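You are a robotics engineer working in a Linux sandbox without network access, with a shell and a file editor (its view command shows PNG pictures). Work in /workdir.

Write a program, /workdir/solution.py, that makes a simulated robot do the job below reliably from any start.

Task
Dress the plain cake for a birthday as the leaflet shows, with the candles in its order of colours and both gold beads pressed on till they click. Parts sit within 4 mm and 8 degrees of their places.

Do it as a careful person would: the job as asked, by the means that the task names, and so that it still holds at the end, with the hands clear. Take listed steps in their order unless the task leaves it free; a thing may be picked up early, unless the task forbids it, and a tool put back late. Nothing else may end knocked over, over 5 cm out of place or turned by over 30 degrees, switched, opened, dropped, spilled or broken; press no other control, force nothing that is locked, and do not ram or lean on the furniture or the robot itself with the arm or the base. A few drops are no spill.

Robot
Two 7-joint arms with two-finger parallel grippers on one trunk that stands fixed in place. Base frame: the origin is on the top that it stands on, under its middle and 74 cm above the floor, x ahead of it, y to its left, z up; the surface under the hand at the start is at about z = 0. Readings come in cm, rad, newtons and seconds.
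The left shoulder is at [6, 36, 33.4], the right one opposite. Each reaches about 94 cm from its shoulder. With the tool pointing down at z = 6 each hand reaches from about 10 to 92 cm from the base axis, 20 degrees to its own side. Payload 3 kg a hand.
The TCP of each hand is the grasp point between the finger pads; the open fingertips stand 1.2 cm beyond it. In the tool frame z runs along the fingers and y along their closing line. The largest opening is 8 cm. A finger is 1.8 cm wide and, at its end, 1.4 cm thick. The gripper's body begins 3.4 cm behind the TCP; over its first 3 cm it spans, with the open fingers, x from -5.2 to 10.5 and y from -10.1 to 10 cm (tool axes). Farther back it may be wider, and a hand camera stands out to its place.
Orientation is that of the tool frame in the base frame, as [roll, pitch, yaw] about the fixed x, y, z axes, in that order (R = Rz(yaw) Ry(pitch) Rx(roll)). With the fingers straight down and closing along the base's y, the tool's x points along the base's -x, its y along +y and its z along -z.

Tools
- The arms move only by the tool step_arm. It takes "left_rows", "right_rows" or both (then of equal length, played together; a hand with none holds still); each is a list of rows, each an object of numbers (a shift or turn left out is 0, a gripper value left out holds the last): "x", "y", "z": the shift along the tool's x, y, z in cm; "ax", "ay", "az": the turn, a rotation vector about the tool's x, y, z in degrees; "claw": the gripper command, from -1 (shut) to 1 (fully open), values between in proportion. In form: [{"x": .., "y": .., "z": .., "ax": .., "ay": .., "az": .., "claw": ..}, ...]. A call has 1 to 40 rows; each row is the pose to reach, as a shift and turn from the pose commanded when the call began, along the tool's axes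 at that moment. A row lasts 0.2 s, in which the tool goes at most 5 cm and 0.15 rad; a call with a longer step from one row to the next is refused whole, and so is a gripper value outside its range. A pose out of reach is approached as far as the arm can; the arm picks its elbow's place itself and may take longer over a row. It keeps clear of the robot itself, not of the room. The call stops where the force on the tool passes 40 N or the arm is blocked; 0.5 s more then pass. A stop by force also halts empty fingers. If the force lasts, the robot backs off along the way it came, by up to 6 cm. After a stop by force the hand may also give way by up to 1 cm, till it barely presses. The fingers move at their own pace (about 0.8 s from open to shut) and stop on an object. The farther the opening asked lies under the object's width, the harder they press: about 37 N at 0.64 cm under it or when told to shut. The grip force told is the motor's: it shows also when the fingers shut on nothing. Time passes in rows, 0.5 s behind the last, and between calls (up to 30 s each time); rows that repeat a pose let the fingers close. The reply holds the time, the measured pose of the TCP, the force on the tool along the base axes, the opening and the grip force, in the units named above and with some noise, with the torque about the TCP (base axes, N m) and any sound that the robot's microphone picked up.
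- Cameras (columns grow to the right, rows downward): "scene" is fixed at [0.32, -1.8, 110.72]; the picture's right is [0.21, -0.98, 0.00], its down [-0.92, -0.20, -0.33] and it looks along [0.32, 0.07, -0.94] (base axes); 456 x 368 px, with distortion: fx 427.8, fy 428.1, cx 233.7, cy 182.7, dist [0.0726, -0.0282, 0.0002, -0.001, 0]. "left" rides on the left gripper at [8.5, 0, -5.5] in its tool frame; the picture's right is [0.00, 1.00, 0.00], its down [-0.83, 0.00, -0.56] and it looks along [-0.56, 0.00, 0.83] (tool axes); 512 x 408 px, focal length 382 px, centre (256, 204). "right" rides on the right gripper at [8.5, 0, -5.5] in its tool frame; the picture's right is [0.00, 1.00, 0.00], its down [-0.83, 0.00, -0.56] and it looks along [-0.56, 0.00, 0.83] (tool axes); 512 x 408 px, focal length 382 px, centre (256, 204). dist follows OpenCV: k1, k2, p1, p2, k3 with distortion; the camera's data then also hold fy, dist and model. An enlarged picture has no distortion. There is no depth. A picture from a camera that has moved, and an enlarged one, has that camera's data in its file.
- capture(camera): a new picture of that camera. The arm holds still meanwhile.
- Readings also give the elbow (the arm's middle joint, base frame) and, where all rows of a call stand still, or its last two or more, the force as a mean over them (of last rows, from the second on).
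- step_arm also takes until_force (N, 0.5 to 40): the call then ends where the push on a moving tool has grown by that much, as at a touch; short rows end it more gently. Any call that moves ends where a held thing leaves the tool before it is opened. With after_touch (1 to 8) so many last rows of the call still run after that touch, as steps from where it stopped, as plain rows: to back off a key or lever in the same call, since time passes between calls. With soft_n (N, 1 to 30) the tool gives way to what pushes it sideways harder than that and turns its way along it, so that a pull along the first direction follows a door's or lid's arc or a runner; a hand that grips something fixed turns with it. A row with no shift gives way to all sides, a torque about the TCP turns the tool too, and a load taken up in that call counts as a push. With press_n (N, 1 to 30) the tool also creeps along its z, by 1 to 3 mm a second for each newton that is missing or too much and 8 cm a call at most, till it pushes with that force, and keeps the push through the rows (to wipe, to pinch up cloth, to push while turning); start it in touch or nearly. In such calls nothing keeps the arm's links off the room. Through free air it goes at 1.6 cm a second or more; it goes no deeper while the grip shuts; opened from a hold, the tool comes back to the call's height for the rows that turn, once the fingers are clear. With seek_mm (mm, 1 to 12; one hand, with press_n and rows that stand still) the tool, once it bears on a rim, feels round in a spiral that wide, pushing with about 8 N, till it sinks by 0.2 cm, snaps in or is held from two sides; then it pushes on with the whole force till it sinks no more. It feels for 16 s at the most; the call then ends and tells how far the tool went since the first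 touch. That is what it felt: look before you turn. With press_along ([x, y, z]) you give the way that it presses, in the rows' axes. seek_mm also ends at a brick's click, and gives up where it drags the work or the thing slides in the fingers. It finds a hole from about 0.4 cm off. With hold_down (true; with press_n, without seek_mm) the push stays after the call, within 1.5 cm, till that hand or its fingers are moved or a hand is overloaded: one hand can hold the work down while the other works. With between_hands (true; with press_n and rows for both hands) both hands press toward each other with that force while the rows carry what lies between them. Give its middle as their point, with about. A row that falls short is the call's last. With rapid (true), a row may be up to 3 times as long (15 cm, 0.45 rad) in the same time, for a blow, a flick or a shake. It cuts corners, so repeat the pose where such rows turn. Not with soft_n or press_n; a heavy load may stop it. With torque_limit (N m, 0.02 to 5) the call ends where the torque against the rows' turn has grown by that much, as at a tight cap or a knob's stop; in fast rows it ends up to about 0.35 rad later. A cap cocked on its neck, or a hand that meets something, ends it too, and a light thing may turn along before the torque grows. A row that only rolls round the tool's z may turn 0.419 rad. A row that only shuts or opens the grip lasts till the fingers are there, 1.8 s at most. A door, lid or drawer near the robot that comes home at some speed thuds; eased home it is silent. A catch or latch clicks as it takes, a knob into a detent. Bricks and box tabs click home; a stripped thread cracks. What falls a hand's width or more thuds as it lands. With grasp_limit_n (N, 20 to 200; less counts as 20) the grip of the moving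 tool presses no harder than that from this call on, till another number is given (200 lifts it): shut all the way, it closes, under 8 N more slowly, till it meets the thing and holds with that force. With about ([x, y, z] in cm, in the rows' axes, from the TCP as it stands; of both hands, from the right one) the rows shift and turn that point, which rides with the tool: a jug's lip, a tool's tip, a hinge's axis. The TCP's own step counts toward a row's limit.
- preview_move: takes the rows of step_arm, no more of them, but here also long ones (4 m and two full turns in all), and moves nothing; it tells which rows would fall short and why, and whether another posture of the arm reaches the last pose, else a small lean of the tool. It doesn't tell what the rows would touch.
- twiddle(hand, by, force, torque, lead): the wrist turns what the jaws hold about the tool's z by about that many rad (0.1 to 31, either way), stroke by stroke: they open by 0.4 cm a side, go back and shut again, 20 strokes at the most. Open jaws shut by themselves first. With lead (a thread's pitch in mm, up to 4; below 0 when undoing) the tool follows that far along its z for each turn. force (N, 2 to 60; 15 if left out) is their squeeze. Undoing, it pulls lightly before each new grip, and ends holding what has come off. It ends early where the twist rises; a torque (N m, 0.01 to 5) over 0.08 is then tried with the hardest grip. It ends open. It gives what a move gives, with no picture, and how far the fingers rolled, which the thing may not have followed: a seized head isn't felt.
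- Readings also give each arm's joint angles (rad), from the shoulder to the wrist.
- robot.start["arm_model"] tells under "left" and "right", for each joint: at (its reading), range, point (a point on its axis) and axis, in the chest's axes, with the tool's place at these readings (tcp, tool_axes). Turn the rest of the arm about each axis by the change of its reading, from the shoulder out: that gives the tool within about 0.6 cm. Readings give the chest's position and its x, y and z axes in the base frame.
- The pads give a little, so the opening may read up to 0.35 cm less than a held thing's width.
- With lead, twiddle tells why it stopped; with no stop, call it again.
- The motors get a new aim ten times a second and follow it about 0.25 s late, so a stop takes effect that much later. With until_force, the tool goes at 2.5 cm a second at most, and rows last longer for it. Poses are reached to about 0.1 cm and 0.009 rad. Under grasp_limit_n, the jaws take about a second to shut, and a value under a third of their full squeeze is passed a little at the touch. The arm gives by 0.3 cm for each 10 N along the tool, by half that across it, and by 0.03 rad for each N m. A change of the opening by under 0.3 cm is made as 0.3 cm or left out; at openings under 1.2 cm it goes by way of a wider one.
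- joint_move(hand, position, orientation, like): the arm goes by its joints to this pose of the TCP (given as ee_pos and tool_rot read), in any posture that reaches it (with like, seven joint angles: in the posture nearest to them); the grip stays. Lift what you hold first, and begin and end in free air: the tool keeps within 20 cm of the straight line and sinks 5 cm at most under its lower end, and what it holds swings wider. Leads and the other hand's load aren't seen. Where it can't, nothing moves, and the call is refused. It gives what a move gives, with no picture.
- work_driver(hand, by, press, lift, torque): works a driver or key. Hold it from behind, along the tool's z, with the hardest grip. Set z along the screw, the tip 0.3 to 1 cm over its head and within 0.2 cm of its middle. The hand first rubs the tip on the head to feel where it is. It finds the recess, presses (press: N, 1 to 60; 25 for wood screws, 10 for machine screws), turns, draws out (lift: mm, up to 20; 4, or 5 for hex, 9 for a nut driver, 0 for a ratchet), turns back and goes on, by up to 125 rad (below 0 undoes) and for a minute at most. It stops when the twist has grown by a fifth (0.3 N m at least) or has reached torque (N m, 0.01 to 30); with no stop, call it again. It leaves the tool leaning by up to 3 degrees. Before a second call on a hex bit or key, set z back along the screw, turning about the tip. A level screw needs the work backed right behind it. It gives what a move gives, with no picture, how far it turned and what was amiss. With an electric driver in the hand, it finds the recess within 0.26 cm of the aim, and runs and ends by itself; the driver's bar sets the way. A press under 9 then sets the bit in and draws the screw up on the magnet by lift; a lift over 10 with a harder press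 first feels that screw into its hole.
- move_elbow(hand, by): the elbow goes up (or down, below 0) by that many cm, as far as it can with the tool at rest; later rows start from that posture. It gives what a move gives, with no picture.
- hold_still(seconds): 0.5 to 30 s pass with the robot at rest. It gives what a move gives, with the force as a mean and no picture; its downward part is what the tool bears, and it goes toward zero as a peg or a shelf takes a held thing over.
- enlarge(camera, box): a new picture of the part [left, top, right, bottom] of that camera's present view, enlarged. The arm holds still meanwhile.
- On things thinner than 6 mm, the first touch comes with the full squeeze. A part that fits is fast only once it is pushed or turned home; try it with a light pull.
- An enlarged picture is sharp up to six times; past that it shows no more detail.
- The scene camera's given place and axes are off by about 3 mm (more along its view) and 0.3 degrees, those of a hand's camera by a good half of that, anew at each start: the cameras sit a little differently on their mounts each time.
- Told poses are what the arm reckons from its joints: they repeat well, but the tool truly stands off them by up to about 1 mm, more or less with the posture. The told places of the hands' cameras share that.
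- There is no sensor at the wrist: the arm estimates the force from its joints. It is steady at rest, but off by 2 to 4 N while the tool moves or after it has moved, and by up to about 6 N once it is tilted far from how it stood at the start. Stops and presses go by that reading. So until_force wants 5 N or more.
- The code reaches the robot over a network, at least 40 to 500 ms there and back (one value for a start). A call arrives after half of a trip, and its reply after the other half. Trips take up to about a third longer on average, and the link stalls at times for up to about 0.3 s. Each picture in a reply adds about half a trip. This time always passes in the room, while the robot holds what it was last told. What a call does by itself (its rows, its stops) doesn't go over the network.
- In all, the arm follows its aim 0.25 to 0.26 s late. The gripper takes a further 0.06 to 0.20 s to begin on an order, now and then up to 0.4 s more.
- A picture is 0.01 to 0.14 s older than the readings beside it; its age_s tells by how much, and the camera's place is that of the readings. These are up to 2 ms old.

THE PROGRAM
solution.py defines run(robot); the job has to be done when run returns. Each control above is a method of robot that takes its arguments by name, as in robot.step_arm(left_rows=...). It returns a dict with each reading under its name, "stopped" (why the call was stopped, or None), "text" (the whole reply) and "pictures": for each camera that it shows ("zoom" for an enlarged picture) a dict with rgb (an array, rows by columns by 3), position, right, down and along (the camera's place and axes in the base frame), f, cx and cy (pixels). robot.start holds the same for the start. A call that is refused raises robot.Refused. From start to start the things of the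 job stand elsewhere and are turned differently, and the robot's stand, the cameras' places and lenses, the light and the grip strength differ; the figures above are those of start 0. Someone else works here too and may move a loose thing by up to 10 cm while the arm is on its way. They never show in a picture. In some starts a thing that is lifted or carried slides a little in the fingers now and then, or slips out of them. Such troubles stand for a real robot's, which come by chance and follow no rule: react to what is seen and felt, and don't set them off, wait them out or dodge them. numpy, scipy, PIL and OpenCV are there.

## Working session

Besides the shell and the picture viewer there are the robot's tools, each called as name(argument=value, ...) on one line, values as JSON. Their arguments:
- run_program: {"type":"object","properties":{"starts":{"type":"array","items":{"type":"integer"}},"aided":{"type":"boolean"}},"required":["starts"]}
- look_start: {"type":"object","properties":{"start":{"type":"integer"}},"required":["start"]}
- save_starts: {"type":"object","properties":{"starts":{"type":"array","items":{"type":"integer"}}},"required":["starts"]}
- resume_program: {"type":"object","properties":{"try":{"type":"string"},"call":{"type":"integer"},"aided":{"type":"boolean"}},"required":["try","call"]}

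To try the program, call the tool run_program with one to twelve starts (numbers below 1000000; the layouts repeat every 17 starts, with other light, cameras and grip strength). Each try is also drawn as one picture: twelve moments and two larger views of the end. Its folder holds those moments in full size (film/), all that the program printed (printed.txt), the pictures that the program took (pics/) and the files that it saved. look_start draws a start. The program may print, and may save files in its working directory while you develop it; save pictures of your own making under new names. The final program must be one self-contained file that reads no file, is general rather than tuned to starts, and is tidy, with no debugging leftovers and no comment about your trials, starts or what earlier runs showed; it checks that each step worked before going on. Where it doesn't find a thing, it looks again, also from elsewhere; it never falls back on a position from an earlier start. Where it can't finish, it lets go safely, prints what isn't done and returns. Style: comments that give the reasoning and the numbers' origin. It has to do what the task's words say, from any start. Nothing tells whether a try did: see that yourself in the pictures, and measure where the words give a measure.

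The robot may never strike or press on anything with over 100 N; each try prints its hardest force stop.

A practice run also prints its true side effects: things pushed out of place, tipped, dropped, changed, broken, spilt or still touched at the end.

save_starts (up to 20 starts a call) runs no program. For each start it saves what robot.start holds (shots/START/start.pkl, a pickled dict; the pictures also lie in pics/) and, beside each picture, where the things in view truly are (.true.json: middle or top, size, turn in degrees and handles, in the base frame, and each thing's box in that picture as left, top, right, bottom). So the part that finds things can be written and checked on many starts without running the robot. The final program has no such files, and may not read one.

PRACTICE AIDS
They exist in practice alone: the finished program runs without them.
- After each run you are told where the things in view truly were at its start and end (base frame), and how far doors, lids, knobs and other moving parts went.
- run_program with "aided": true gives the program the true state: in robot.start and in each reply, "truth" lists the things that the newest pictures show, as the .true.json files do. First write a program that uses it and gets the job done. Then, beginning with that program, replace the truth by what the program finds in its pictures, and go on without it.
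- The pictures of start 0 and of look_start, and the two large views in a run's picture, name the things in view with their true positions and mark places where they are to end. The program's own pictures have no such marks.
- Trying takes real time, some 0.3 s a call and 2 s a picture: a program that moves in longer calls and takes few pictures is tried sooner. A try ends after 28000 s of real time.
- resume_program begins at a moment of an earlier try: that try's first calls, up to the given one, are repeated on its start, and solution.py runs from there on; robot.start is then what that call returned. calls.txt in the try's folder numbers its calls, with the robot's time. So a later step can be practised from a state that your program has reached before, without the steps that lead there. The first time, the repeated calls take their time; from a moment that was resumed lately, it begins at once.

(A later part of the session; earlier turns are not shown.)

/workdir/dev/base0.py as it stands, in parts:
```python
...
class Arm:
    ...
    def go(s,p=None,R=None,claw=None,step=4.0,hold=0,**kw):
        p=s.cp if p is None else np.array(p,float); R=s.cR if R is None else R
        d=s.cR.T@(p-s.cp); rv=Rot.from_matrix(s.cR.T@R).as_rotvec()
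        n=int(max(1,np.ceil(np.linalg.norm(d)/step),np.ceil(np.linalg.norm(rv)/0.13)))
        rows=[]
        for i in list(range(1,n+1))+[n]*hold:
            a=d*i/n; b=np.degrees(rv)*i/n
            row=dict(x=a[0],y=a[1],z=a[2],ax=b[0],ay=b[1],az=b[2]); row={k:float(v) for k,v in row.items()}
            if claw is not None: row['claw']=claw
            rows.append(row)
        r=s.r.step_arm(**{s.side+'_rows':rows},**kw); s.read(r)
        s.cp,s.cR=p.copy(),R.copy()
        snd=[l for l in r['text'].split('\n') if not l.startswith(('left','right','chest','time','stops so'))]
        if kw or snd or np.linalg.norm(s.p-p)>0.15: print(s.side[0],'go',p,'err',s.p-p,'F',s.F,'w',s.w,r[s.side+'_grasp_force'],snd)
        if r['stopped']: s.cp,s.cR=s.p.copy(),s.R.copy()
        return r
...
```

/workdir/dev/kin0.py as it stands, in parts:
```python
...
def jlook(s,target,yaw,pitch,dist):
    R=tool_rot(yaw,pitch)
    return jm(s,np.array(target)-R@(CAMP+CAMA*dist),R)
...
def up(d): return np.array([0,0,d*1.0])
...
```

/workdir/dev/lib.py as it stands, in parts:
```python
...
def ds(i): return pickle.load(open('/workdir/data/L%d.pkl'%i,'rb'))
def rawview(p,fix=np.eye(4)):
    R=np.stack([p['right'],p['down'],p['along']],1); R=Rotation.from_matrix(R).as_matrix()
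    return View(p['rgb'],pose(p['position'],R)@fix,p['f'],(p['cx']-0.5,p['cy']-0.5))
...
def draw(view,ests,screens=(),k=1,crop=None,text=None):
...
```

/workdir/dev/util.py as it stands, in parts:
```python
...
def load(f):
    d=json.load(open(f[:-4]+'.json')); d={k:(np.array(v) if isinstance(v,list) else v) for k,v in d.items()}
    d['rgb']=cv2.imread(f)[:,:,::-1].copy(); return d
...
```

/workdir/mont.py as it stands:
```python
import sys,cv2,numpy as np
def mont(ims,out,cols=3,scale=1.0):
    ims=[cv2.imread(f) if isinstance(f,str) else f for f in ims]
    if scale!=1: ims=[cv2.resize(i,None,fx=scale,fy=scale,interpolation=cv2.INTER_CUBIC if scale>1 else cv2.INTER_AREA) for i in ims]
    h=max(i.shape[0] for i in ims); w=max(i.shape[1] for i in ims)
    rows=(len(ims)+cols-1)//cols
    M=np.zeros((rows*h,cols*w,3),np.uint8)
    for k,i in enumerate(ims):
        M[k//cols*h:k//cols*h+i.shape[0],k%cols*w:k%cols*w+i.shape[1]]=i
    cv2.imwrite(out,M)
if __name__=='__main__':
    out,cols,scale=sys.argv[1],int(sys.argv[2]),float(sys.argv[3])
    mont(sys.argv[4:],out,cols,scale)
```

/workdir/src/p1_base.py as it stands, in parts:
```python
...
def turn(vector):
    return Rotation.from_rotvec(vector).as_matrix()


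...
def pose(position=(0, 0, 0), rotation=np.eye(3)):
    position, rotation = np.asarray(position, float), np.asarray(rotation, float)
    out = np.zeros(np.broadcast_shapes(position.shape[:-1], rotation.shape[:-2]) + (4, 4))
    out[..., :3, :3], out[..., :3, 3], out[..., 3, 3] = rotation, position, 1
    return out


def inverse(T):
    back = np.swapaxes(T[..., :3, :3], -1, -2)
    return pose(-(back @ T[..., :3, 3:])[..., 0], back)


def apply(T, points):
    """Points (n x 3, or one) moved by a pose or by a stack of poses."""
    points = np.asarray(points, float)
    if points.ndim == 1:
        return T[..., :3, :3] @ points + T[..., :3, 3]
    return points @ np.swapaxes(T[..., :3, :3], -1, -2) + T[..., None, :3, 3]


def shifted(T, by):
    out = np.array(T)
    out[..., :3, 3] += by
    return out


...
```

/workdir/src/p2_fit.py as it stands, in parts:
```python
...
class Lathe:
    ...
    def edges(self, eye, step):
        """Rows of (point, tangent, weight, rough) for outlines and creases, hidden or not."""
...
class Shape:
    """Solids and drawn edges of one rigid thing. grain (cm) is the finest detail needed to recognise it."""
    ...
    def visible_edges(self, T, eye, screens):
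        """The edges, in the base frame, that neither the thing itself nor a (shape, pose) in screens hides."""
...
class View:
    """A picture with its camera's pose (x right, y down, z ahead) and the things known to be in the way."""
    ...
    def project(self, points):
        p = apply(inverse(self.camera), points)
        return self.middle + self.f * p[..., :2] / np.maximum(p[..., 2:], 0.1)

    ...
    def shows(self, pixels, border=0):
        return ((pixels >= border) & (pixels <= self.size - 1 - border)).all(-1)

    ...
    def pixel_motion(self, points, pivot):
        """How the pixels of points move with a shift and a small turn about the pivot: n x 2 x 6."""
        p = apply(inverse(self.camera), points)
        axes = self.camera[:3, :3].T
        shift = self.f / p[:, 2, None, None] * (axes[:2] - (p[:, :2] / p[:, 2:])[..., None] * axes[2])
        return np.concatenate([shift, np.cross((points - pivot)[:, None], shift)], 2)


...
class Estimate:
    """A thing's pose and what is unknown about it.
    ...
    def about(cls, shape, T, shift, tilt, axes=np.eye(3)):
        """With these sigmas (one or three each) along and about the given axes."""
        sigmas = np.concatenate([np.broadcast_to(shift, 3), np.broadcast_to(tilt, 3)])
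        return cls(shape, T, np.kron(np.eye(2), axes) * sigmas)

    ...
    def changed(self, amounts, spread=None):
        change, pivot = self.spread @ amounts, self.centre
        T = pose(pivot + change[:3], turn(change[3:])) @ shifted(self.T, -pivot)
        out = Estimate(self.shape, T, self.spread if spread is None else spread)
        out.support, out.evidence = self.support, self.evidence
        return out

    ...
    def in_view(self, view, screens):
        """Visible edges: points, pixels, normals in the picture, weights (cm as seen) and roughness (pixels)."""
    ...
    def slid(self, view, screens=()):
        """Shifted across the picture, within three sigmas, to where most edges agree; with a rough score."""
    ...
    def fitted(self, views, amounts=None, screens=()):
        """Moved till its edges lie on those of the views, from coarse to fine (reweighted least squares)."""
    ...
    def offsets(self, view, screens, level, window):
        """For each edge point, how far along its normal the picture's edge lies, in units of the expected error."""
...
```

View /workdir/v/a.png

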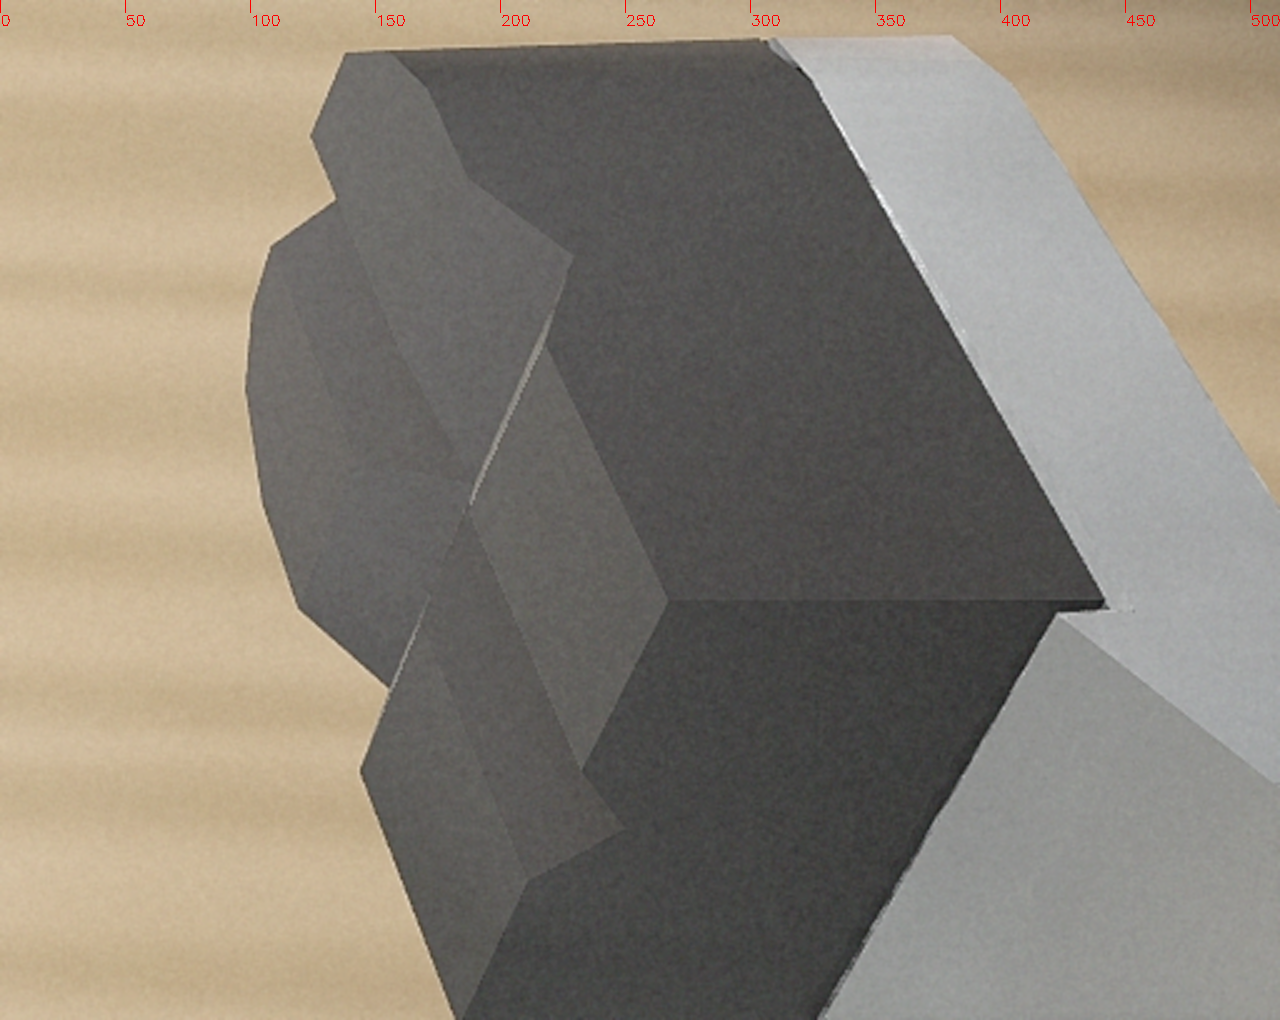

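```bash
cd /workdir; cat > dev/v1.py <<'E'
from lib import *
for i in range(0,17,2):
    s=pickle.load(open('shots/%d/start.pkl'%i,'rb'))
    for side in ('left','right'):
        T=pose(s[side+'_ee_pos'],Rotation.from_euler('xyz',s[side+'_tool_rot']).as_matrix())
        M=inverse(T)@rawview(s['pictures'][side]).camera
        print(i,side,M[:3,3],M[:3,2],M[:3,0],end=' ')
    print()
for i in range(0,17,3):
    data,seen=ds(i)
    print([np.round((inverse(pose(d['p'],d['R']))@rawview(d['pic']).camera)[:3,3],2).tolist() for d in data[:3]])
print(s.keys()); print(s['chest position'],s['chest axes'])
E
python3 dev/v1.py
```

```text
0 left [ 8.51   0.024 -5.58 ] [-0.562 -0.002  0.827] [-0.002  1.     0.001] 0 right [ 8.53  -0.048 -5.53 ] [-0.563 -0.     0.827] [-0.  1.  0.] 
2 left [ 8.481 -0.    -5.553] [-0.563  0.     0.827] [0.001 1.    0.   ] 2 right [ 8.51  -0.042 -5.52 ] [-0.562 -0.     0.827] [0. 1. 0.] 
4 left [ 8.49   0.024 -5.58 ] [-0.563 -0.002  0.826] [-0.001  1.     0.002] 4 right [ 8.53   0.031 -5.57 ] [-0.563 -0.001  0.827] [-0.001  1.     0.001] 
6 left [ 8.5   -0.042 -5.57 ] [-0.563  0.     0.827] [ 0.  1. -0.] 6 right [ 8.49   0.031 -5.53 ] [-0.562  0.001  0.827] [ 0.001  1.    -0.001] 
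8 left [ 8.51  -0.017 -5.54 ] [-0.564  0.002  0.826] [ 0.     1.    -0.002] 8 right [ 8.53  -0.004 -5.57 ] [-0.563  0.001  0.826] [-0.     1.    -0.002] 
10 left [ 8.48  -0.003 -5.61 ] [-0.561 -0.002  0.828] [0.    1.    0.003] 10 right [ 8.55  -0.029 -5.54 ] [-0.561 -0.002  0.828] [-0.001  1.     0.001] 
12 left [ 8.52  -0.003 -5.51 ] [-0.562  0.     0.827] [-0.  1. -0.] 12 right [ 8.502 -0.016 -5.566] [-0.563  0.002  0.826] [ 0.     1.    -0.002] 
14 left [ 8.52   0.003 -5.59 ] [-0.562  0.001  0.827] [ 0.002  1.    -0.   ] 14 right [ 8.46   0.027 -5.52 ] [-0.562  0.     0.827] [0.001 1.    0.   ] 
16 left [ 8.5   -0.021 -5.58 ] [-0.562 -0.     0.827] [0. 1. 0.] 16 right [ 8.51   0.002 -5.52 ] [-0.562  0.     0.827] [-0.     1.    -0.001] 
[[8.61, -0.05, -5.66], [8.62, -0.03, -5.65], [8.62, -0.02, -5.65]]
[[8.62, 0.03, -5.56], [8.62, 0.03, -5.57], [8.62, 0.04, -5.57]]
[[8.58, 0.02, -5.59], [8.59, 0.02, -5.59], [8.59, 0.02, -5.59]]
[[8.53, 0.02, -5.57], [8.54, 0.02, -5.58], [8.53, 0.02, -5.57]]
[[8.48, -0.05, -5.59], [8.48, -0.05, -5.59], [8.48, -0.05, -5.59]]
[[8.51, -0.02, -5.51], [8.52, 0.02, -5.5], [8.52, 0.03, -5.5]]
dict_keys(['stopped', 'text', 'time', 'left_ee_pos', 'left_tool_rot', 'left_wrist_force', 'left_moment', 'left_gripper_width', 'left_grasp_force', 'left_joint angles', 'left_elbow', 'right_ee_pos', 'right_tool_rot', 'right_wrist_force', 'right_moment', 'right_gripper_width', 'right_grasp_force', 'right_joint angles', 'right_elbow', 'chest position', 'chest axes', 'pictures', 'arm_model'])
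[0.0, 0.0, 33.39] [[1.0, 0.0, 0.0], [0.0, 1.0, 0.0], [0.0, 0.0, 1.0]]
```

```bash
cd /workdir; cat > dev/fing.py <<'E'
from lib import *
a=np.arctan2(0.5625,0.8268)
MOUNT=pose((8.51,0,-5.555),np.stack([EY,[-np.cos(a),0,-np.sin(a)],[-np.sin(a),0,np.cos(a)]],1))
def tview(p,M=MOUNT): return View(p['rgb'],M,p['f'],(p['cx']-.5,p['cy']-.5))
Y=(1,4.0); X=(0,0.88); Z=(2,-0.9)
ch=[[((765,39),(0,0.72)),((346,53),Y),((311,135),Y)],[((271,247),Y),((251,314),Y),((245,388),Y),((262,503),Y),((300,608),Y)],[((360,771),Y),((459,1019),Y)],
 [((812,80),X),((1105,600),X)],[((1057,614),Z),((820,1019),Z)],[((1018,90),X),((1279,502),X)],[((790,38),(0,0.72)),((950,36),(0,0.72))]]
ref=[d for d in ds(3)[0] if d['tag']=='fingerR'][0]['pic']
M=MOUNT
D=[]
for i in range(17):
    data,_=ds(i); f=[d for d in data if d['tag'].startswith('finger')]
    D+=[f[:2],f[2:]]
for it in range(3):
    v=tview(ref,M); chains=[]
    for c in ch:
        pts=[]
        for px,(ax,val) in c:
            r=v.ray((np.array(px)+.5)/2.5-.5); pts.append(v.eye+r*(val-v.eye[ax])/r[ax])
        chains.append(np.array(pts))
    shape=Shape((0,0,0),0.06,0.06,chains=chains+[c*[1,-1,1] for c in chains])
    res=[];ims=[];t0=time.time()
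    for f in D:
        vs=[tview(d['pic']) for d in f]
        e=Estimate.about(shape,np.eye(4),0.2,0.3*DEG)
        am=e.slid(vs[0])[0]; am2=e.slid(vs[1])[0]
        # shifts in both
        m=np.vstack([v.pixel_motion(np.array([[0.3,s*4.4,0.]]),np.zeros(3))[0]@e.spread for v,s in zip(vs,(-1,1))])
        sh=np.concatenate([v.pixel_motion(np.zeros((1,3)),np.zeros(3))[0]@e.spread@x for v,x in zip(vs,(am,am2))])
        am=np.linalg.solve(m.T@m+np.eye(6)*4,m.T@sh)
        e=e.fitted(vs,am); Mi=inverse(e.T)@MOUNT
        res.append(np.r_[Mi[:3,3]-MOUNT[:3,3],Rotation.from_matrix(Mi[:3,:3]@MOUNT[:3,:3].T).as_rotvec()/DEG,e.support])
        if len(ims)<8: ims+=[draw(v,e) for v in vs]
    res=np.array(res); print(res.mean(0),res.std(0),time.time()-t0)
    r=res[6]-res.mean(0); M=pose(MOUNT[:3,3]+r[:3],turn(r[3:6]*DEG)@MOUNT[:3,:3])
print(res); print([np.round(c,3).tolist() for c in chains]); print(np.sqrt(np.diag(e.spread@e.spread.T)))
mont(ims[:8],'v/a.png',4,.9)
E
python3 dev/fing.py
```

```text
[ 0.422 -0.034 -0.364 -0.025  0.053 -0.023  0.481] [0.139 0.103 0.198 0.146 0.062 0.239 0.045] 2.8818202018737793
[ 0.027 -0.036 -0.046 -0.02  -0.014 -0.04   0.658] [0.132 0.108 0.199 0.186 0.114 0.219 0.057] 3.1734395027160645
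[ 0.04  -0.034 -0.039 -0.019  0.037 -0.03   0.618] [0.13  0.105 0.203 0.153 0.119 0.21  0.046] 2.846884250640869
[[ 0.09   0.041 -0.045  0.032  0.117  0.245  0.621]
 [-0.285 -0.089  0.401 -0.21  -0.031 -0.072  0.655]
 [ 0.073  0.169 -0.242  0.294  0.144  0.105  0.666]
 [ 0.138 -0.038 -0.134 -0.052  0.126 -0.418  0.656]
 [ 0.08   0.061 -0.173  0.078  0.168  0.139  0.526]
 [ 0.098 -0.068 -0.157 -0.248  0.049 -0.058  0.622]
 [-0.099 -0.154  0.165 -0.203 -0.146  0.207  0.622]
 [-0.003  0.098  0.05   0.012 -0.071 -0.223  0.552]
 [-0.061 -0.061 -0.116  0.154  0.134  0.065  0.602]
 [ 0.178 -0.027  0.184 -0.088 -0.204 -0.304  0.641]
 [-0.01  -0.082 -0.125  0.154  0.053  0.068  0.675]
 [ 0.056 -0.035 -0.167 -0.202  0.124 -0.313  0.637]
 [-0.018 -0.061  0.052  0.046  0.046  0.163  0.614]
 [ 0.295 -0.025 -0.198 -0.094  0.128 -0.087  0.644]
 [-0.069  0.085 -0.124  0.221  0.163  0.19   0.638]
 [ 0.148 -0.23   0.028 -0.128  0.013 -0.188  0.643]
 [ 0.177 -0.198 -0.115 -0.118 -0.118  0.438  0.561]
 [ 0.092  0.064 -0.176 -0.181 -0.023 -0.23   0.617]
 [ 0.052 -0.129 -0.088 -0.001  0.076  0.052  0.59 ]
 [ 0.242 -0.165 -0.285 -0.16   0.237 -0.229  0.552]
 [-0.079 -0.022  0.025  0.085  0.079  0.186  0.592]
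 [ 0.075  0.026  0.201 -0.027 -0.11  -0.224  0.657]
 [ 0.156 -0.072 -0.202 -0.02   0.123  0.138  0.6  ]
 [ 0.08   0.036 -0.179 -0.07   0.148 -0.279  0.507]
 [ 0.323  0.058 -0.296  0.048  0.074  0.273  0.656]
 [-0.047  0.095  0.198  0.059 -0.102 -0.13   0.604]
 [-0.092  0.041  0.29   0.171 -0.14   0.126  0.665]
 [-0.023 -0.155  0.054 -0.177  0.156 -0.296  0.675]
 [ 0.001 -0.087  0.247  0.086 -0.152  0.064  0.608]
 [-0.172 -0.169  0.056 -0.179 -0.011 -0.151  0.514]
 [ 0.023  0.095 -0.367  0.259  0.093  0.13   0.678]
 [ 0.032  0.037  0.305 -0.203 -0.169 -0.326  0.62 ]
 [ 0.096  0.064 -0.463  0.22   0.152  0.094  0.653]
 [-0.185 -0.271  0.082 -0.209  0.143 -0.166  0.652]]
[[[0.72, 5.022, 1.055], [0.634, 4.0, 1.088], [0.286, 4.0, 1.114]], [[-0.173, 4.0, 1.117], [-0.437, 4.0, 1.103], [-0.64, 4.0, 1.017], [-0.798, 4.0, 0.775], [-0.807, 4.0, 0.473]], [[-0.813, 4.0, 0.029], [-0.781, 4.0, -0.61]], [[0.88, 4.973, 0.794], [0.88, 4.969, -0.592]], [[1.315, 4.563, -0.9], [-0.231, 4.558, -0.9]], [[0.88, 5.457, 0.761], [0.88, 5.468, -0.36]], [[0.72, 5.086, 1.058], [0.72, 5.49, 1.061]]]
[0.002 0.006 0.003 0.002 0.003 0.002]
```

View /workdir/v/a.png

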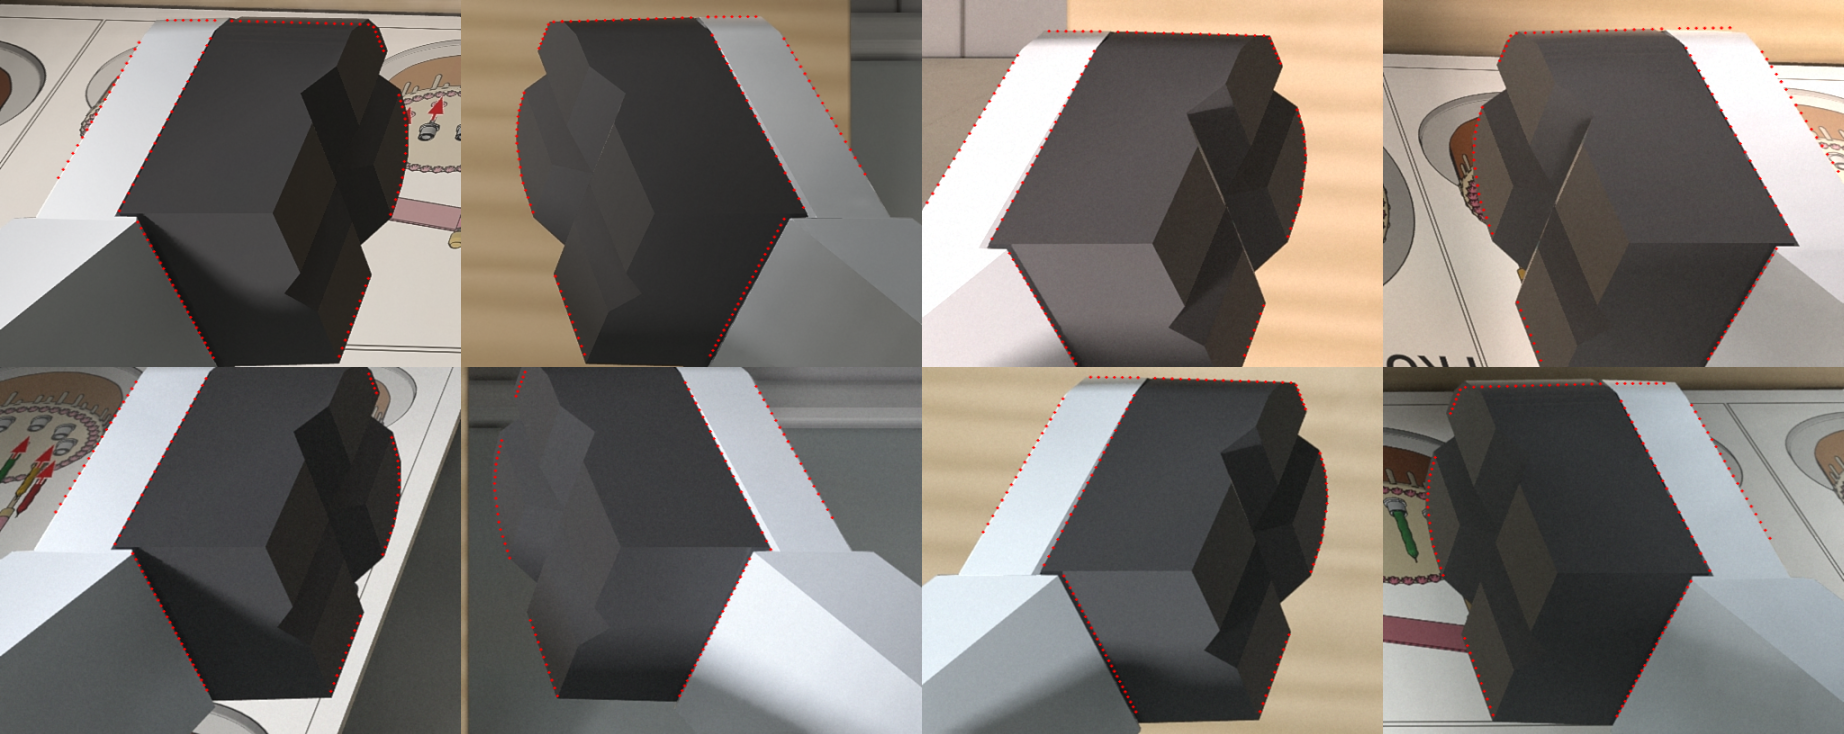

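```bash
cd /workdir; cat > dev/refine.py <<'E'
from lib import *
from scipy.spatial import cKDTree
def refine(make,p,sig,obs,iters=6,windows=(4,3,2,1.5,1.5,1.5),verbose=True,nuis=0.0,n_eff=30):
    """obs: list of [views, Estimate(prior), amounts]; returns p. nuis: per-view shift sigma"""
    p=np.array(p,float); p0=p.copy(); sig=np.array(sig,float); n=len(p)
    for o in obs:
        if len(o)<4: o.append(np.zeros((len(o[0]),3)))
    for it in range(iters):
        shape=make(p); pert=[make(p+np.eye(n)[j]*0.004) if sig[j]>0 else None for j in range(n)]
        H=np.diag(1/np.maximum(sig,1e-6)**2); g=-H@(p-p0); back=[]; sup=[]; rms=[]
        for o in obs:
            views,prior,am,sh=o; prior.shape=shape; e0=prior.changed(am); k=len(am); m=k+3*len(views)
            A=[];B=[];r=[];w=[]
            for iv,v in enumerate(views):
                e=Estimate(shape,shifted(e0.T,sh[iv]*nuis),e0.spread)
                mo,off,wt,cl,err=e.offsets(v,(),0,windows[min(it,len(windows)-1)])
                pts,px,nm,_,_=e.in_view(v,())
                if not len(pts): continue
                rows=shape.visible_edges(e.T,v.eye,v.screens); rows=rows[v.shows(v.project(rows[:,:3]),3)]
                Js=np.zeros((len(pts),n))
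                for j,s in enumerate(pert):
                    if s is None: continue
                    eye=apply(inverse(e.T),v.eye)
                    rr=np.vstack([s.drawn]+[q.edges(eye,s.step) for q in s.solids if isinstance(q,Lathe)])
                    q=apply(e.T,rr[:,:3]); d,idx=cKDTree(q).query(pts)
                    Js[:,j]=((v.project(q[idx])-px)*nm).sum(1)/0.004/err*(d<0.012)
                a=np.zeros((len(pts),m)); a[:,:k]=mo@prior.spread; a[:,k+3*iv:k+3*iv+3]=mo[:,:3]*nuis
                A.append(a);B.append(Js);r.append(off);w.append(n_eff*wt*cl/wt.sum())
            A,B,r,w=np.vstack(A),np.vstack(B),np.concatenate(r),np.concatenate(w)
            width=windows[min(it,len(windows)-1)]*1.5
            w0=w.sum(); w=w/(1+(r/width)**2)**2; sup.append(w.sum()/n_eff/len(views)); rms.append(np.sqrt((w*r*r).sum()/w.sum()))
            x=np.r_[am,sh.ravel()]
            Hi=np.linalg.inv(A.T*w@A+np.eye(m)); ga=A.T@(w*r)-x; C=A.T*w@B
            H+=B.T*w@B-C.T@Hi@C; g+=B.T@(w*r)-C.T@Hi@ga; back.append((Hi,ga,C,k))
        dp=np.linalg.solve(H,g); p+=dp
        for o,(Hi,ga,C,k) in zip(obs,back):
            d=Hi@(ga-C@dp); o[2]=o[2]+d[:k]; o[3]=o[3]+d[k:].reshape(-1,3)
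        if verbose: print(it,'support %.3f rms %.2f'%(np.mean(sup),np.mean(rms)),'max dp %.4f'%np.abs(dp).max())
    for o in obs: o[1].shape=make(p)
    return p,np.sqrt(np.diag(np.linalg.inv(H)))
a=np.arctan2(0.5625,0.8268)
MOUNT=pose((8.51,0,-5.555),np.stack([EY,[-np.cos(a),0,-np.sin(a)],[-np.sin(a),0,np.cos(a)]],1))
def tview(p,M=MOUNT): return View(p['rgb'],M,p['f'],(p['cx']-.5,p['cy']-.5))
E
cat > dev/fcol.py <<'E'
def run(robot):
    A=[Arm(robot,'left'),Arm(robot,'right')]; data=[]
    def note(tag,s,r):
        T=r.get('truth'); T=T['things'] if isinstance(T,dict) else T
        data.append(dict(tag=tag,side=s.side,pic=list(r['pictures'].values())[0],w=r[s.side+'_gripper_width'],truth=T)); return T
    def box(tag,s,b): return note(tag,s,robot.enlarge(camera=s.side,box=[int(x) for x in b]))
    for s in A: s.go(s.cp+up(14))
    for s,y in zip(A,(40,-40)): s.jlook([26,y,0],0,-20,50)
    for s in A:
        for claw in (1,0.25,-0.5):
            s.go(claw=claw,hold=5); c=256-(192-(1-claw)*76)
            box('fL',s,(c-64,286,c+86,406)); box('fR',s,(512-c-86,286,512-c+64,406))
        s.go(claw=1,hold=3)
    for s,y,sg in zip(A,(40,-40),(-1,1)):
        s.jlook([34,2,0],0,-34.2,55); T=note('survey',s,robot.capture(camera=s.side))
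        c=[t for t in T if 'plain cake' in t['name']][0]['centre']; c=np.array([c[0],c[1],7.5])
        for yaw,pitch,d in ((0,-34,28),(0,-10,28),(60,-34,28),(-60,-34,28),(120,-20,28),(120,-40,28),(60,-10,28)):
            try: s.jlook(c,yaw*sg,pitch,d)
            except Exception as e: print('skip',s.side,yaw,pitch); continue
            robot.hold_still(seconds=0.6)
            box('cake',s,(106,84,406,323))
        s.jlook([26,y,0],0,-20,50)
    pickle.dump(data,open('data.pkl','wb'))
E
cat dev/base0.py dev/kin0.py dev/fcol.py > solution.py; sed -i "s/if kw or snd or np.linalg.norm(s.p-p)>0.15: print/if 0: print/" solution.py
```

```text
(no output)
```

run_program(starts=[34,36,37,41,44,45], aided=true)

```text
start 34: the program crashed; ended at 11 s after 6 calls; force stops 0; side effects: none; picture: runs/015_start34/film.png
truly, at the start (base frame, cm): iced plain cake middle [33.9, 4.0, 3.8], turned -179.0 degrees; candle holder middle [42.9, 35.8, 1.9], turned -160.0 degrees; red candle middle [38.5, 27.1, 4.4], turned -90.0 degrees; candle holder middle [45.7, 39.6, 2.7], turned -58.0 degrees; yellow candle middle [38.5, 40.3, 4.4], turned -90.0 degrees; candle holder middle [29.3, 48.9, 1.9], turned -16.0 degrees; green candle middle [38.5, 22.7, 4.4], turned -90.0 degrees; candle holder middle [32.0, 24.9, 1.9], turned 96.0 degrees; blue candle middle [38.5, 31.5, 4.4], turned -90.0 degrees; candle holder middle [46.3, 23.3, 2.7], turned -150.0 degrees; purple candle middle [38.5, 35.9, 4.4], turned -90.0 degrees; banner pole middle [43.3, -19.6, 8.4], turned -83.0 degrees; banner pole middle [44.5, -29.6, 8.4], turned -83.0 degrees; birthday banner middle [31.2, -35.1, 2.3], turned 15.0 degrees; pole bead middle [20.5, -20.1, 0.9], turned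 62.0 degrees; pole bead middle [46.7, -39.5, 0.9], turned 79.0 degrees
truly, at the end (base frame, cm): iced plain cake middle [33.9, 4.0, 3.8], turned -179.0 degrees; candle holder middle [42.9, 35.8, 1.9], turned -160.0 degrees; red candle middle [38.5, 27.1, 4.4], turned -90.0 degrees; candle holder middle [45.7, 39.6, 2.7], turned -58.0 degrees; yellow candle middle [38.5, 40.3, 4.4], turned -90.0 degrees; green candle middle [38.5, 22.7, 4.4], turned -90.0 degrees; candle holder middle [32.0, 24.9, 1.9], turned 96.0 degrees; blue candle middle [38.5, 31.5, 4.4], turned -90.0 degrees; candle holder middle [46.3, 23.3, 2.7], turned -150.0 degrees; purple candle middle [38.5, 35.9, 4.4], turned -90.0 degrees; banner pole middle [43.3, -19.6, 8.4], turned -83.0 degrees; banner pole middle [44.5, -29.6, 8.4], turned -83.0 degrees; birthday banner middle [31.2, -35.1, 2.3], turned 15.0 degrees; pole bead middle [20.5, -20.1, 0.9], turned 62.0 degrees; pole bead middle [46.7, -39.5, 0.9], turned 79.0 degrees; candle board middle [34.5, 31.5, 1.6], turned -90.0 degrees
Traceback (most recent call last):
  File "solution.py", line 126, in run
    box('fL',s,(c-64,286,c+86,406)); box('fR',s,(512-c-86,286,512-c+64,406))
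    ~~~^^^^^^^^^^^^^^^^^^^^^^^^^^^^
  File "solution.py", line 120, in box
    def box(tag,s,b): return note(tag,s,robot.enlarge(camera=s.side,box=[int(x) for x in b]))
                             ~~~~^^^^^^^^^^^^^^^^^^^^^^^^^^^^^^^^^^^^^^^^^^^^^^^^^^^^^^^^^^^^
  File "solution.py", line 119, in note
    data.append(dict(tag=tag,side=s.side,pic=list(r['pictures'].values())[0],w=r[s.side+'_gripper_width'],truth=T)); return T
                                                                               ~^^^^^^^^^^^^^^^^^^^^^^^^^
KeyError: 'left_gripper_width'

start 36: the program crashed; ended at 12 s after 6 calls; force stops 0; side effects: none; picture: runs/015_start36/film.png
truly, at the start (base frame, cm): iced plain cake middle [35.4, -1.5, 3.8], turned -91.0 degrees; candle holder middle [32.7, 40.5, 1.9], turned 51.0 degrees; red candle middle [38.5, 22.1, 4.4], turned -90.0 degrees; candle holder middle [31.7, 28.8, 2.7], turned -70.0 degrees; yellow candle middle [38.5, 35.3, 4.4], turned -90.0 degrees; candle holder middle [42.2, 38.1, 2.7], turned 128.0 degrees; green candle middle [38.5, 17.7, 4.4], turned -90.0 degrees; candle holder middle [21.6, 13.9, 1.9], turned -46.0 degrees; blue candle middle [38.5, 26.5, 4.4], turned -90.0 degrees; candle holder middle [22.6, 24.7, 2.7], turned -34.0 degrees; purple candle middle [38.5, 30.9, 4.4], turned -90.0 degrees; banner pole middle [41.6, -23.8, 8.4], turned -88.0 degrees; banner pole middle [41.9, -33.8, 8.4], turned -88.0 degrees; birthday banner middle [25.1, -39.1, 2.3], turned 30.0 degrees; pole bead middle [36.2, -43.6, 0.9], turned 45.0 degrees; birthday cake leaflet middle [61.2, 1.9, 13.3], turned -91.0 degrees
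truly, at the end (base frame, cm): iced plain cake middle [35.4, -1.5, 3.8], turned -91.0 degrees; candle holder middle [32.7, 40.5, 1.9], turned 51.0 degrees; red candle middle [38.5, 22.1, 4.4], turned -90.0 degrees; candle holder middle [31.7, 28.8, 2.7], turned -70.0 degrees; yellow candle middle [38.5, 35.3, 4.4], turned -90.0 degrees; candle holder middle [42.2, 38.1, 2.7], turned 128.0 degrees; green candle middle [38.5, 17.7, 4.4], turned -90.0 degrees; candle holder middle [21.6, 13.9, 1.9], turned -46.0 degrees; blue candle middle [38.5, 26.5, 4.4], turned -90.0 degrees; candle holder middle [22.6, 24.7, 2.7], turned -34.0 degrees; purple candle middle [38.5, 30.9, 4.4], turned -90.0 degrees; banner pole middle [41.6, -23.8, 8.4], turned -88.0 degrees; banner pole middle [41.9, -33.8, 8.4], turned -88.0 degrees; birthday banner middle [25.1, -39.1, 2.3], turned 30.0 degrees; pole bead middle [16.7, -14.7, 0.9], turned 47.0 degrees; pole bead middle [36.2, -43.6, 0.9], turned 45.0 degrees
Traceback (most recent call last):
  File "solution.py", line 126, in run
    box('fL',s,(c-64,286,c+86,406)); box('fR',s,(512-c-86,286,512-c+64,406))
    ~~~^^^^^^^^^^^^^^^^^^^^^^^^^^^^
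  File "solution.py", line 120, in box
    def box(tag,s,b): return note(tag,s,robot.enlarge(camera=s.side,box=[int(x) for x in b]))
                             ~~~~^^^^^^^^^^^^^^^^^^^^^^^^^^^^^^^^^^^^^^^^^^^^^^^^^^^^^^^^^^^^
  File "solution.py", line 119, in note
    data.append(dict(tag=tag,side=s.side,pic=list(r['pictures'].values())[0],w=r[s.side+'_gripper_width'],truth=T)); return T
                                                                               ~^^^^^^^^^^^^^^^^^^^^^^^^^
KeyError: 'left_gripper_width'

start 37: the program crashed; ended at 11 s after 6 calls; force stops 0; side effects: none; picture: runs/015_start37/film.png
truly, at the start (base frame, cm): iced plain cake middle [35.5, 8.5, 3.8], turned -90.0 degrees; candle holder middle [44.8, 36.8, 2.7], turned -28.0 degrees; red candle middle [41.1, 32.4, 4.4], turned -90.0 degrees; candle holder middle [46.3, 41.9, 2.7], turned 109.0 degrees; yellow candle middle [41.1, 45.6, 4.4], turned -90.0 degrees; candle holder middle [37.9, 43.6, 2.7], turned -80.0 degrees; green candle middle [41.1, 28.0, 4.4], turned -90.0 degrees; candle holder middle [24.4, 32.0, 1.9], turned 81.0 degrees; blue candle middle [41.1, 36.8, 4.4], turned -90.0 degrees; candle holder middle [20.0, 23.6, 1.9], turned 66.0 degrees; purple candle middle [41.1, 41.2, 4.4], turned -90.0 degrees; banner pole middle [41.5, -15.6, 8.4], turned -93.0 degrees; banner pole middle [41.0, -25.5, 8.4], turned -93.0 degrees; birthday banner middle [30.4, -20.7, 2.3], turned 25.0 degrees; pole bead middle [21.9, -6.0, 0.9], turned 118.0 degrees; pole bead middle [35.1, -32.2, 1.7], turned 100.0 degrees
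truly, at the end (base frame, cm): iced plain cake middle [35.5, 8.5, 3.8], turned -90.0 degrees; candle holder middle [44.8, 36.8, 2.7], turned -28.0 degrees; red candle middle [41.1, 32.4, 4.4], turned -90.0 degrees; candle holder middle [46.3, 41.9, 2.7], turned 109.0 degrees; yellow candle middle [41.1, 45.6, 4.4], turned -90.0 degrees; candle holder middle [37.9, 43.6, 2.7], turned -80.0 degrees; green candle middle [41.1, 28.0, 4.4], turned -90.0 degrees; candle holder middle [24.4, 32.0, 1.9], turned 81.0 degrees; blue candle middle [41.1, 36.8, 4.4], turned -90.0 degrees; candle holder middle [20.0, 23.6, 1.9], turned 66.0 degrees; purple candle middle [41.1, 41.2, 4.4], turned -90.0 degrees; banner pole middle [41.5, -15.6, 8.4], turned -93.0 degrees; banner pole middle [41.0, -25.5, 8.4], turned -93.0 degrees; birthday banner middle [30.4, -20.7, 2.3], turned 25.0 degrees; pole bead middle [21.9, -6.0, 0.9], turned 118.0 degrees; pole bead middle [35.1, -32.2, 1.7], turned 100.0 degrees
Traceback (most recent call last):
  File "solution.py", line 126, in run
    box('fL',s,(c-64,286,c+86,406)); box('fR',s,(512-c-86,286,512-c+64,406))
    ~~~^^^^^^^^^^^^^^^^^^^^^^^^^^^^
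  File "solution.py", line 120, in box
    def box(tag,s,b): return note(tag,s,robot.enlarge(camera=s.side,box=[int(x) for x in b]))
                             ~~~~^^^^^^^^^^^^^^^^^^^^^^^^^^^^^^^^^^^^^^^^^^^^^^^^^^^^^^^^^^^^
  File "solution.py", line 119, in note
    data.append(dict(tag=tag,side=s.side,pic=list(r['pictures'].values())[0],w=r[s.side+'_gripper_width'],truth=T)); return T
                                                                               ~^^^^^^^^^^^^^^^^^^^^^^^^^
KeyError: 'left_gripper_width'

start 41: the program crashed; ended at 13 s after 6 calls; force stops 0; side effects: none; picture: runs/015_start41/film.png
truly, at the start (base frame, cm): iced plain cake middle [36.9, 7.7, 3.8], turned -92.0 degrees; candle holder middle [34.8, 50.0, 1.1], turned 52.0 degrees; red candle middle [38.5, 32.1, 4.4], turned -90.0 degrees; candle holder middle [42.9, 51.9, 1.9], turned 150.0 degrees; yellow candle middle [38.5, 45.3, 4.4], turned -90.0 degrees; candle holder middle [32.8, 39.5, 2.7], turned -64.0 degrees; green candle middle [38.5, 27.7, 4.4], turned -90.0 degrees; candle holder middle [33.6, 27.1, 2.7], turned 38.0 degrees; blue candle middle [38.5, 36.5, 4.4], turned -90.0 degrees; candle holder middle [42.6, 32.0, 1.9], turned 110.0 degrees; purple candle middle [38.5, 40.9, 4.4], turned -90.0 degrees; banner pole middle [41.3, -15.0, 8.4], turned -93.0 degrees; banner pole middle [40.8, -24.9, 8.4], turned -93.0 degrees; birthday banner middle [48.2, -17.4, 1.1], turned -74.0 degrees; pole bead middle [17.0, -14.7, 0.9], turned 83.0 degrees; pole bead middle [22.9, -31.2, 1.7], turned 100.0 degrees
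truly, at the end (base frame, cm): iced plain cake middle [36.9, 7.7, 3.8], turned -92.0 degrees; candle holder middle [34.8, 50.0, 1.1], turned 52.0 degrees; red candle middle [38.5, 32.1, 4.4], turned -90.0 degrees; candle holder middle [42.9, 51.9, 1.9], turned 150.0 degrees; yellow candle middle [38.5, 45.3, 4.4], turned -90.0 degrees; candle holder middle [32.8, 39.5, 2.7], turned -64.0 degrees; green candle middle [38.5, 27.7, 4.4], turned -90.0 degrees; candle holder middle [33.6, 27.1, 2.7], turned 38.0 degrees; blue candle middle [38.5, 36.5, 4.4], turned -90.0 degrees; candle holder middle [42.6, 32.0, 1.9], turned 110.0 degrees; purple candle middle [38.5, 40.9, 4.4], turned -90.0 degrees; banner pole middle [41.3, -15.0, 8.4], turned -93.0 degrees; banner pole middle [40.8, -24.9, 8.4], turned -93.0 degrees; birthday banner middle [48.2, -17.4, 1.1], turned -74.0 degrees; pole bead middle [17.0, -14.7, 0.9], turned 83.0 degrees; pole bead middle [22.9, -31.2, 1.7], turned 100.0 degrees
Traceback (most recent call last):
  File "solution.py", line 126, in run
    box('fL',s,(c-64,286,c+86,406)); box('fR',s,(512-c-86,286,512-c+64,406))
    ~~~^^^^^^^^^^^^^^^^^^^^^^^^^^^^
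  File "solution.py", line 120, in box
    def box(tag,s,b): return note(tag,s,robot.enlarge(camera=s.side,box=[int(x) for x in b]))
                             ~~~~^^^^^^^^^^^^^^^^^^^^^^^^^^^^^^^^^^^^^^^^^^^^^^^^^^^^^^^^^^^^
  File "solution.py", line 119, in note
    data.append(dict(tag=tag,side=s.side,pic=list(r['pictures'].values())[0],w=r[s.side+'_gripper_width'],truth=T)); return T
                                                                               ~^^^^^^^^^^^^^^^^^^^^^^^^^
KeyError: 'left_gripper_width'

start 44: the program crashed; ended at 10 s after 6 calls; force stops 0; side effects: none; picture: runs/015_start44/film.png
truly, at the start (base frame, cm): iced plain cake middle [32.2, -2.7, 3.8], turned -87.0 degrees; candle holder middle [40.3, 31.4, 2.7], turned -103.0 degrees; red candle middle [33.5, 22.1, 4.4], turned -90.0 degrees; candle holder middle [27.7, 28.0, 1.9], turned -33.0 degrees; yellow candle middle [33.5, 35.3, 4.4], turned -90.0 degrees; candle holder middle [29.1, 32.6, 2.7], turned 9.0 degrees; green candle middle [33.5, 17.7, 4.4], turned -90.0 degrees; candle holder middle [30.3, 24.7, 2.7], turned 176.0 degrees; blue candle middle [33.5, 26.5, 4.4], turned -90.0 degrees; candle holder middle [20.8, 20.5, 2.7], turned -124.0 degrees; purple candle middle [33.5, 30.9, 4.4], turned -90.0 degrees; banner pole middle [38.1, -28.6, 8.4], turned -98.0 degrees; banner pole middle [36.8, -38.5, 8.4], turned -98.0 degrees; birthday banner middle [19.6, -42.5, 2.3], turned 44.0 degrees; pole bead middle [11.1, -16.9, 0.9], turned 48.0 degrees; pole bead middle [30.1, -41.0, 1.7], turned 180.0 degrees
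truly, at the end (base frame, cm): iced plain cake middle [32.2, -2.7, 3.8], turned -87.0 degrees; candle holder middle [40.3, 31.4, 2.7], turned -103.0 degrees; red candle middle [33.5, 22.1, 4.4], turned -90.0 degrees; candle holder middle [27.7, 28.0, 1.9], turned -33.0 degrees; yellow candle middle [33.5, 35.3, 4.4], turned -90.0 degrees; candle holder middle [29.1, 32.6, 2.7], turned 9.0 degrees; green candle middle [33.5, 17.7, 4.4], turned -90.0 degrees; candle holder middle [30.3, 24.7, 2.7], turned 176.0 degrees; blue candle middle [33.5, 26.5, 4.4], turned -90.0 degrees; candle holder middle [20.8, 20.5, 2.7], turned -124.0 degrees; purple candle middle [33.5, 30.9, 4.4], turned -90.0 degrees; banner pole middle [38.1, -28.6, 8.4], turned -98.0 degrees; banner pole middle [36.8, -38.5, 8.4], turned -98.0 degrees; birthday banner middle [19.6, -42.5, 2.3], turned 44.0 degrees; pole bead middle [11.1, -16.9, 0.9], turned 48.0 degrees; pole bead middle [30.1, -41.0, 1.7], turned 180.0 degrees
Traceback (most recent call last):
  File "solution.py", line 126, in run
    box('fL',s,(c-64,286,c+86,406)); box('fR',s,(512-c-86,286,512-c+64,406))
    ~~~^^^^^^^^^^^^^^^^^^^^^^^^^^^^
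  File "solution.py", line 120, in box
    def box(tag,s,b): return note(tag,s,robot.enlarge(camera=s.side,box=[int(x) for x in b]))
                             ~~~~^^^^^^^^^^^^^^^^^^^^^^^^^^^^^^^^^^^^^^^^^^^^^^^^^^^^^^^^^^^^
  File "solution.py", line 119, in note
    data.append(dict(tag=tag,side=s.side,pic=list(r['pictures'].values())[0],w=r[s.side+'_gripper_width'],truth=T)); return T
                                                                               ~^^^^^^^^^^^^^^^^^^^^^^^^^
KeyError: 'left_gripper_width'

start 45: the program crashed; ended at 11 s after 6 calls; force stops 0; side effects: none; picture: runs/015_start45/film.png
truly, at the start (base frame, cm): iced plain cake middle [30.5, 3.5, 3.8], turned -90.0 degrees; candle holder middle [28.4, 41.8, 1.9], turned 73.0 degrees; red candle middle [33.5, 27.1, 4.4], turned -90.0 degrees; candle holder middle [38.8, 30.7, 2.7], turned -96.0 degrees; yellow candle middle [33.5, 40.3, 4.4], turned -90.0 degrees; candle holder middle [39.1, 45.0, 1.9], turned 2.0 degrees; green candle middle [33.5, 22.7, 4.4], turned -90.0 degrees; blue candle middle [33.5, 31.5, 4.4], turned -90.0 degrees; candle holder middle [29.2, 28.8, 2.7], turned 25.0 degrees; purple candle middle [33.5, 35.9, 4.4], turned -90.0 degrees; banner pole middle [36.5, -19.5, 8.4], turned -90.0 degrees; banner pole middle [36.5, -29.5, 8.4], turned -90.0 degrees; birthday banner middle [27.9, -16.1, 2.3], turned -120.0 degrees; birthday cake leaflet middle [54.8, -4.7, 13.3], turned -91.0 degrees; candle board middle [29.5, 31.5, 1.6], turned -90.0 degrees; banner board middle [29.5, -24.5, 1.6], turned -90.0 degrees
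truly, at the end (base frame, cm): iced plain cake middle [30.5, 3.5, 3.8], turned -90.0 degrees; candle holder middle [28.4, 41.8, 1.9], turned 73.0 degrees; red candle middle [33.5, 27.1, 4.4], turned -90.0 degrees; candle holder middle [38.8, 30.7, 2.7], turned -96.0 degrees; yellow candle middle [33.5, 40.3, 4.4], turned -90.0 degrees; candle holder middle [39.1, 45.0, 1.9], turned 2.0 degrees; green candle middle [33.5, 22.7, 4.4], turned -90.0 degrees; blue candle middle [33.5, 31.5, 4.4], turned -90.0 degrees; candle holder middle [29.2, 28.8, 2.7], turned 25.0 degrees; purple candle middle [33.5, 35.9, 4.4], turned -90.0 degrees; banner pole middle [36.5, -19.5, 8.4], turned -90.0 degrees; banner pole middle [36.5, -29.5, 8.4], turned -90.0 degrees; birthday banner middle [27.9, -16.1, 2.3], turned -120.0 degrees; pole bead middle [20.6, -17.0, 1.7], turned -54.0 degrees; candle board middle [29.5, 31.5, 1.6], turned -90.0 degrees; checked tea towel middle [30.7, 57.4, 2.2], its own corners [[22.4, 64.6, 0.5], [22.4, 51.3, 0.5], [38.0, 50.6, 4.0], [35.0, 64.6, 0.6]], 21% lying open
Traceback (most recent call last):
  File "solution.py", line 126, in run
    box('fL',s,(c-64,286,c+86,406)); box('fR',s,(512-c-86,286,512-c+64,406))
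    ~~~^^^^^^^^^^^^^^^^^^^^^^^^^^^^
  File "solution.py", line 120, in box
    def box(tag,s,b): return note(tag,s,robot.enlarge(camera=s.side,box=[int(x) for x in b]))
                             ~~~~^^^^^^^^^^^^^^^^^^^^^^^^^^^^^^^^^^^^^^^^^^^^^^^^^^^^^^^^^^^^
  File "solution.py", line 119, in note
    data.append(dict(tag=tag,side=s.side,pic=list(r['pictures'].values())[0],w=r[s.side+'_gripper_width'],truth=T)); return T
                                                                               ~^^^^^^^^^^^^^^^^^^^^^^^^^
KeyError: 'left_gripper_width'
```

save_starts(starts=[100,101,102,103,104,105,106,107,108,109,110,111,112,113,114,115,116,117,118,119])

```text
shots/100: start.pkl, pics/000_scene.true.json, pics/000_right.true.json, pics/000_left.true.json
shots/101: start.pkl, pics/000_scene.true.json, pics/000_right.true.json, pics/000_left.true.json
shots/102: start.pkl, pics/000_scene.true.json, pics/000_right.true.json, pics/000_left.true.json
shots/103: start.pkl, pics/000_scene.true.json, pics/000_right.true.json, pics/000_left.true.json
shots/104: start.pkl, pics/000_scene.true.json, pics/000_right.true.json, pics/000_left.true.json
shots/105: start.pkl, pics/000_scene.true.json, pics/000_right.true.json, pics/000_left.true.json
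shots/106: start.pkl, pics/000_scene.true.json, pics/000_right.true.json, pics/000_left.true.json
shots/107: start.pkl, pics/000_scene.true.json, pics/000_right.true.json, pics/000_left.true.json
shots/108: start.pkl, pics/000_scene.true.json, pics/000_right.true.json, pics/000_left.true.json
shots/109: start.pkl, pics/000_scene.true.json, pics/000_right.true.json, pics/000_left.true.json
shots/110: start.pkl, pics/000_scene.true.json, pics/000_right.true.json, pics/000_left.true.json
shots/111: start.pkl, pics/000_scene.true.json, pics/000_right.true.json, pics/000_left.true.json
shots/112: start.pkl, pics/000_scene.true.json, pics/000_right.true.json, pics/000_left.true.json
shots/113: start.pkl, pics/000_scene.true.json, pics/000_right.true.json, pics/000_left.true.json
shots/114: start.pkl, pics/000_scene.true.json, pics/000_right.true.json, pics/000_left.true.json
shots/115: start.pkl, pics/000_scene.true.json, pics/000_right.true.json, pics/000_left.true.json
shots/116: start.pkl, pics/000_scene.true.json, pics/000_right.true.json, pics/000_left.true.json
shots/117: start.pkl, pics/000_scene.true.json, pics/000_right.true.json, pics/000_left.true.json
shots/118: start.pkl, pics/000_scene.true.json, pics/000_right.true.json, pics/000_left.true.json
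shots/119: start.pkl, pics/000_scene.true.json, pics/000_right.true.json, pics/000_left.true.json
```

```bash
cd /workdir; sed -i "s/w=r\[s.side+'_gripper_width'\],truth/w=s.w,truth/" dev/fcol.py; cat dev/base0.py dev/kin0.py dev/fcol.py > solution.py; sed -i "s/if kw or snd or np.linalg.norm(s.p-p)>0.15: print/if 0: print/" solution.py
```

```text
(no output)
```

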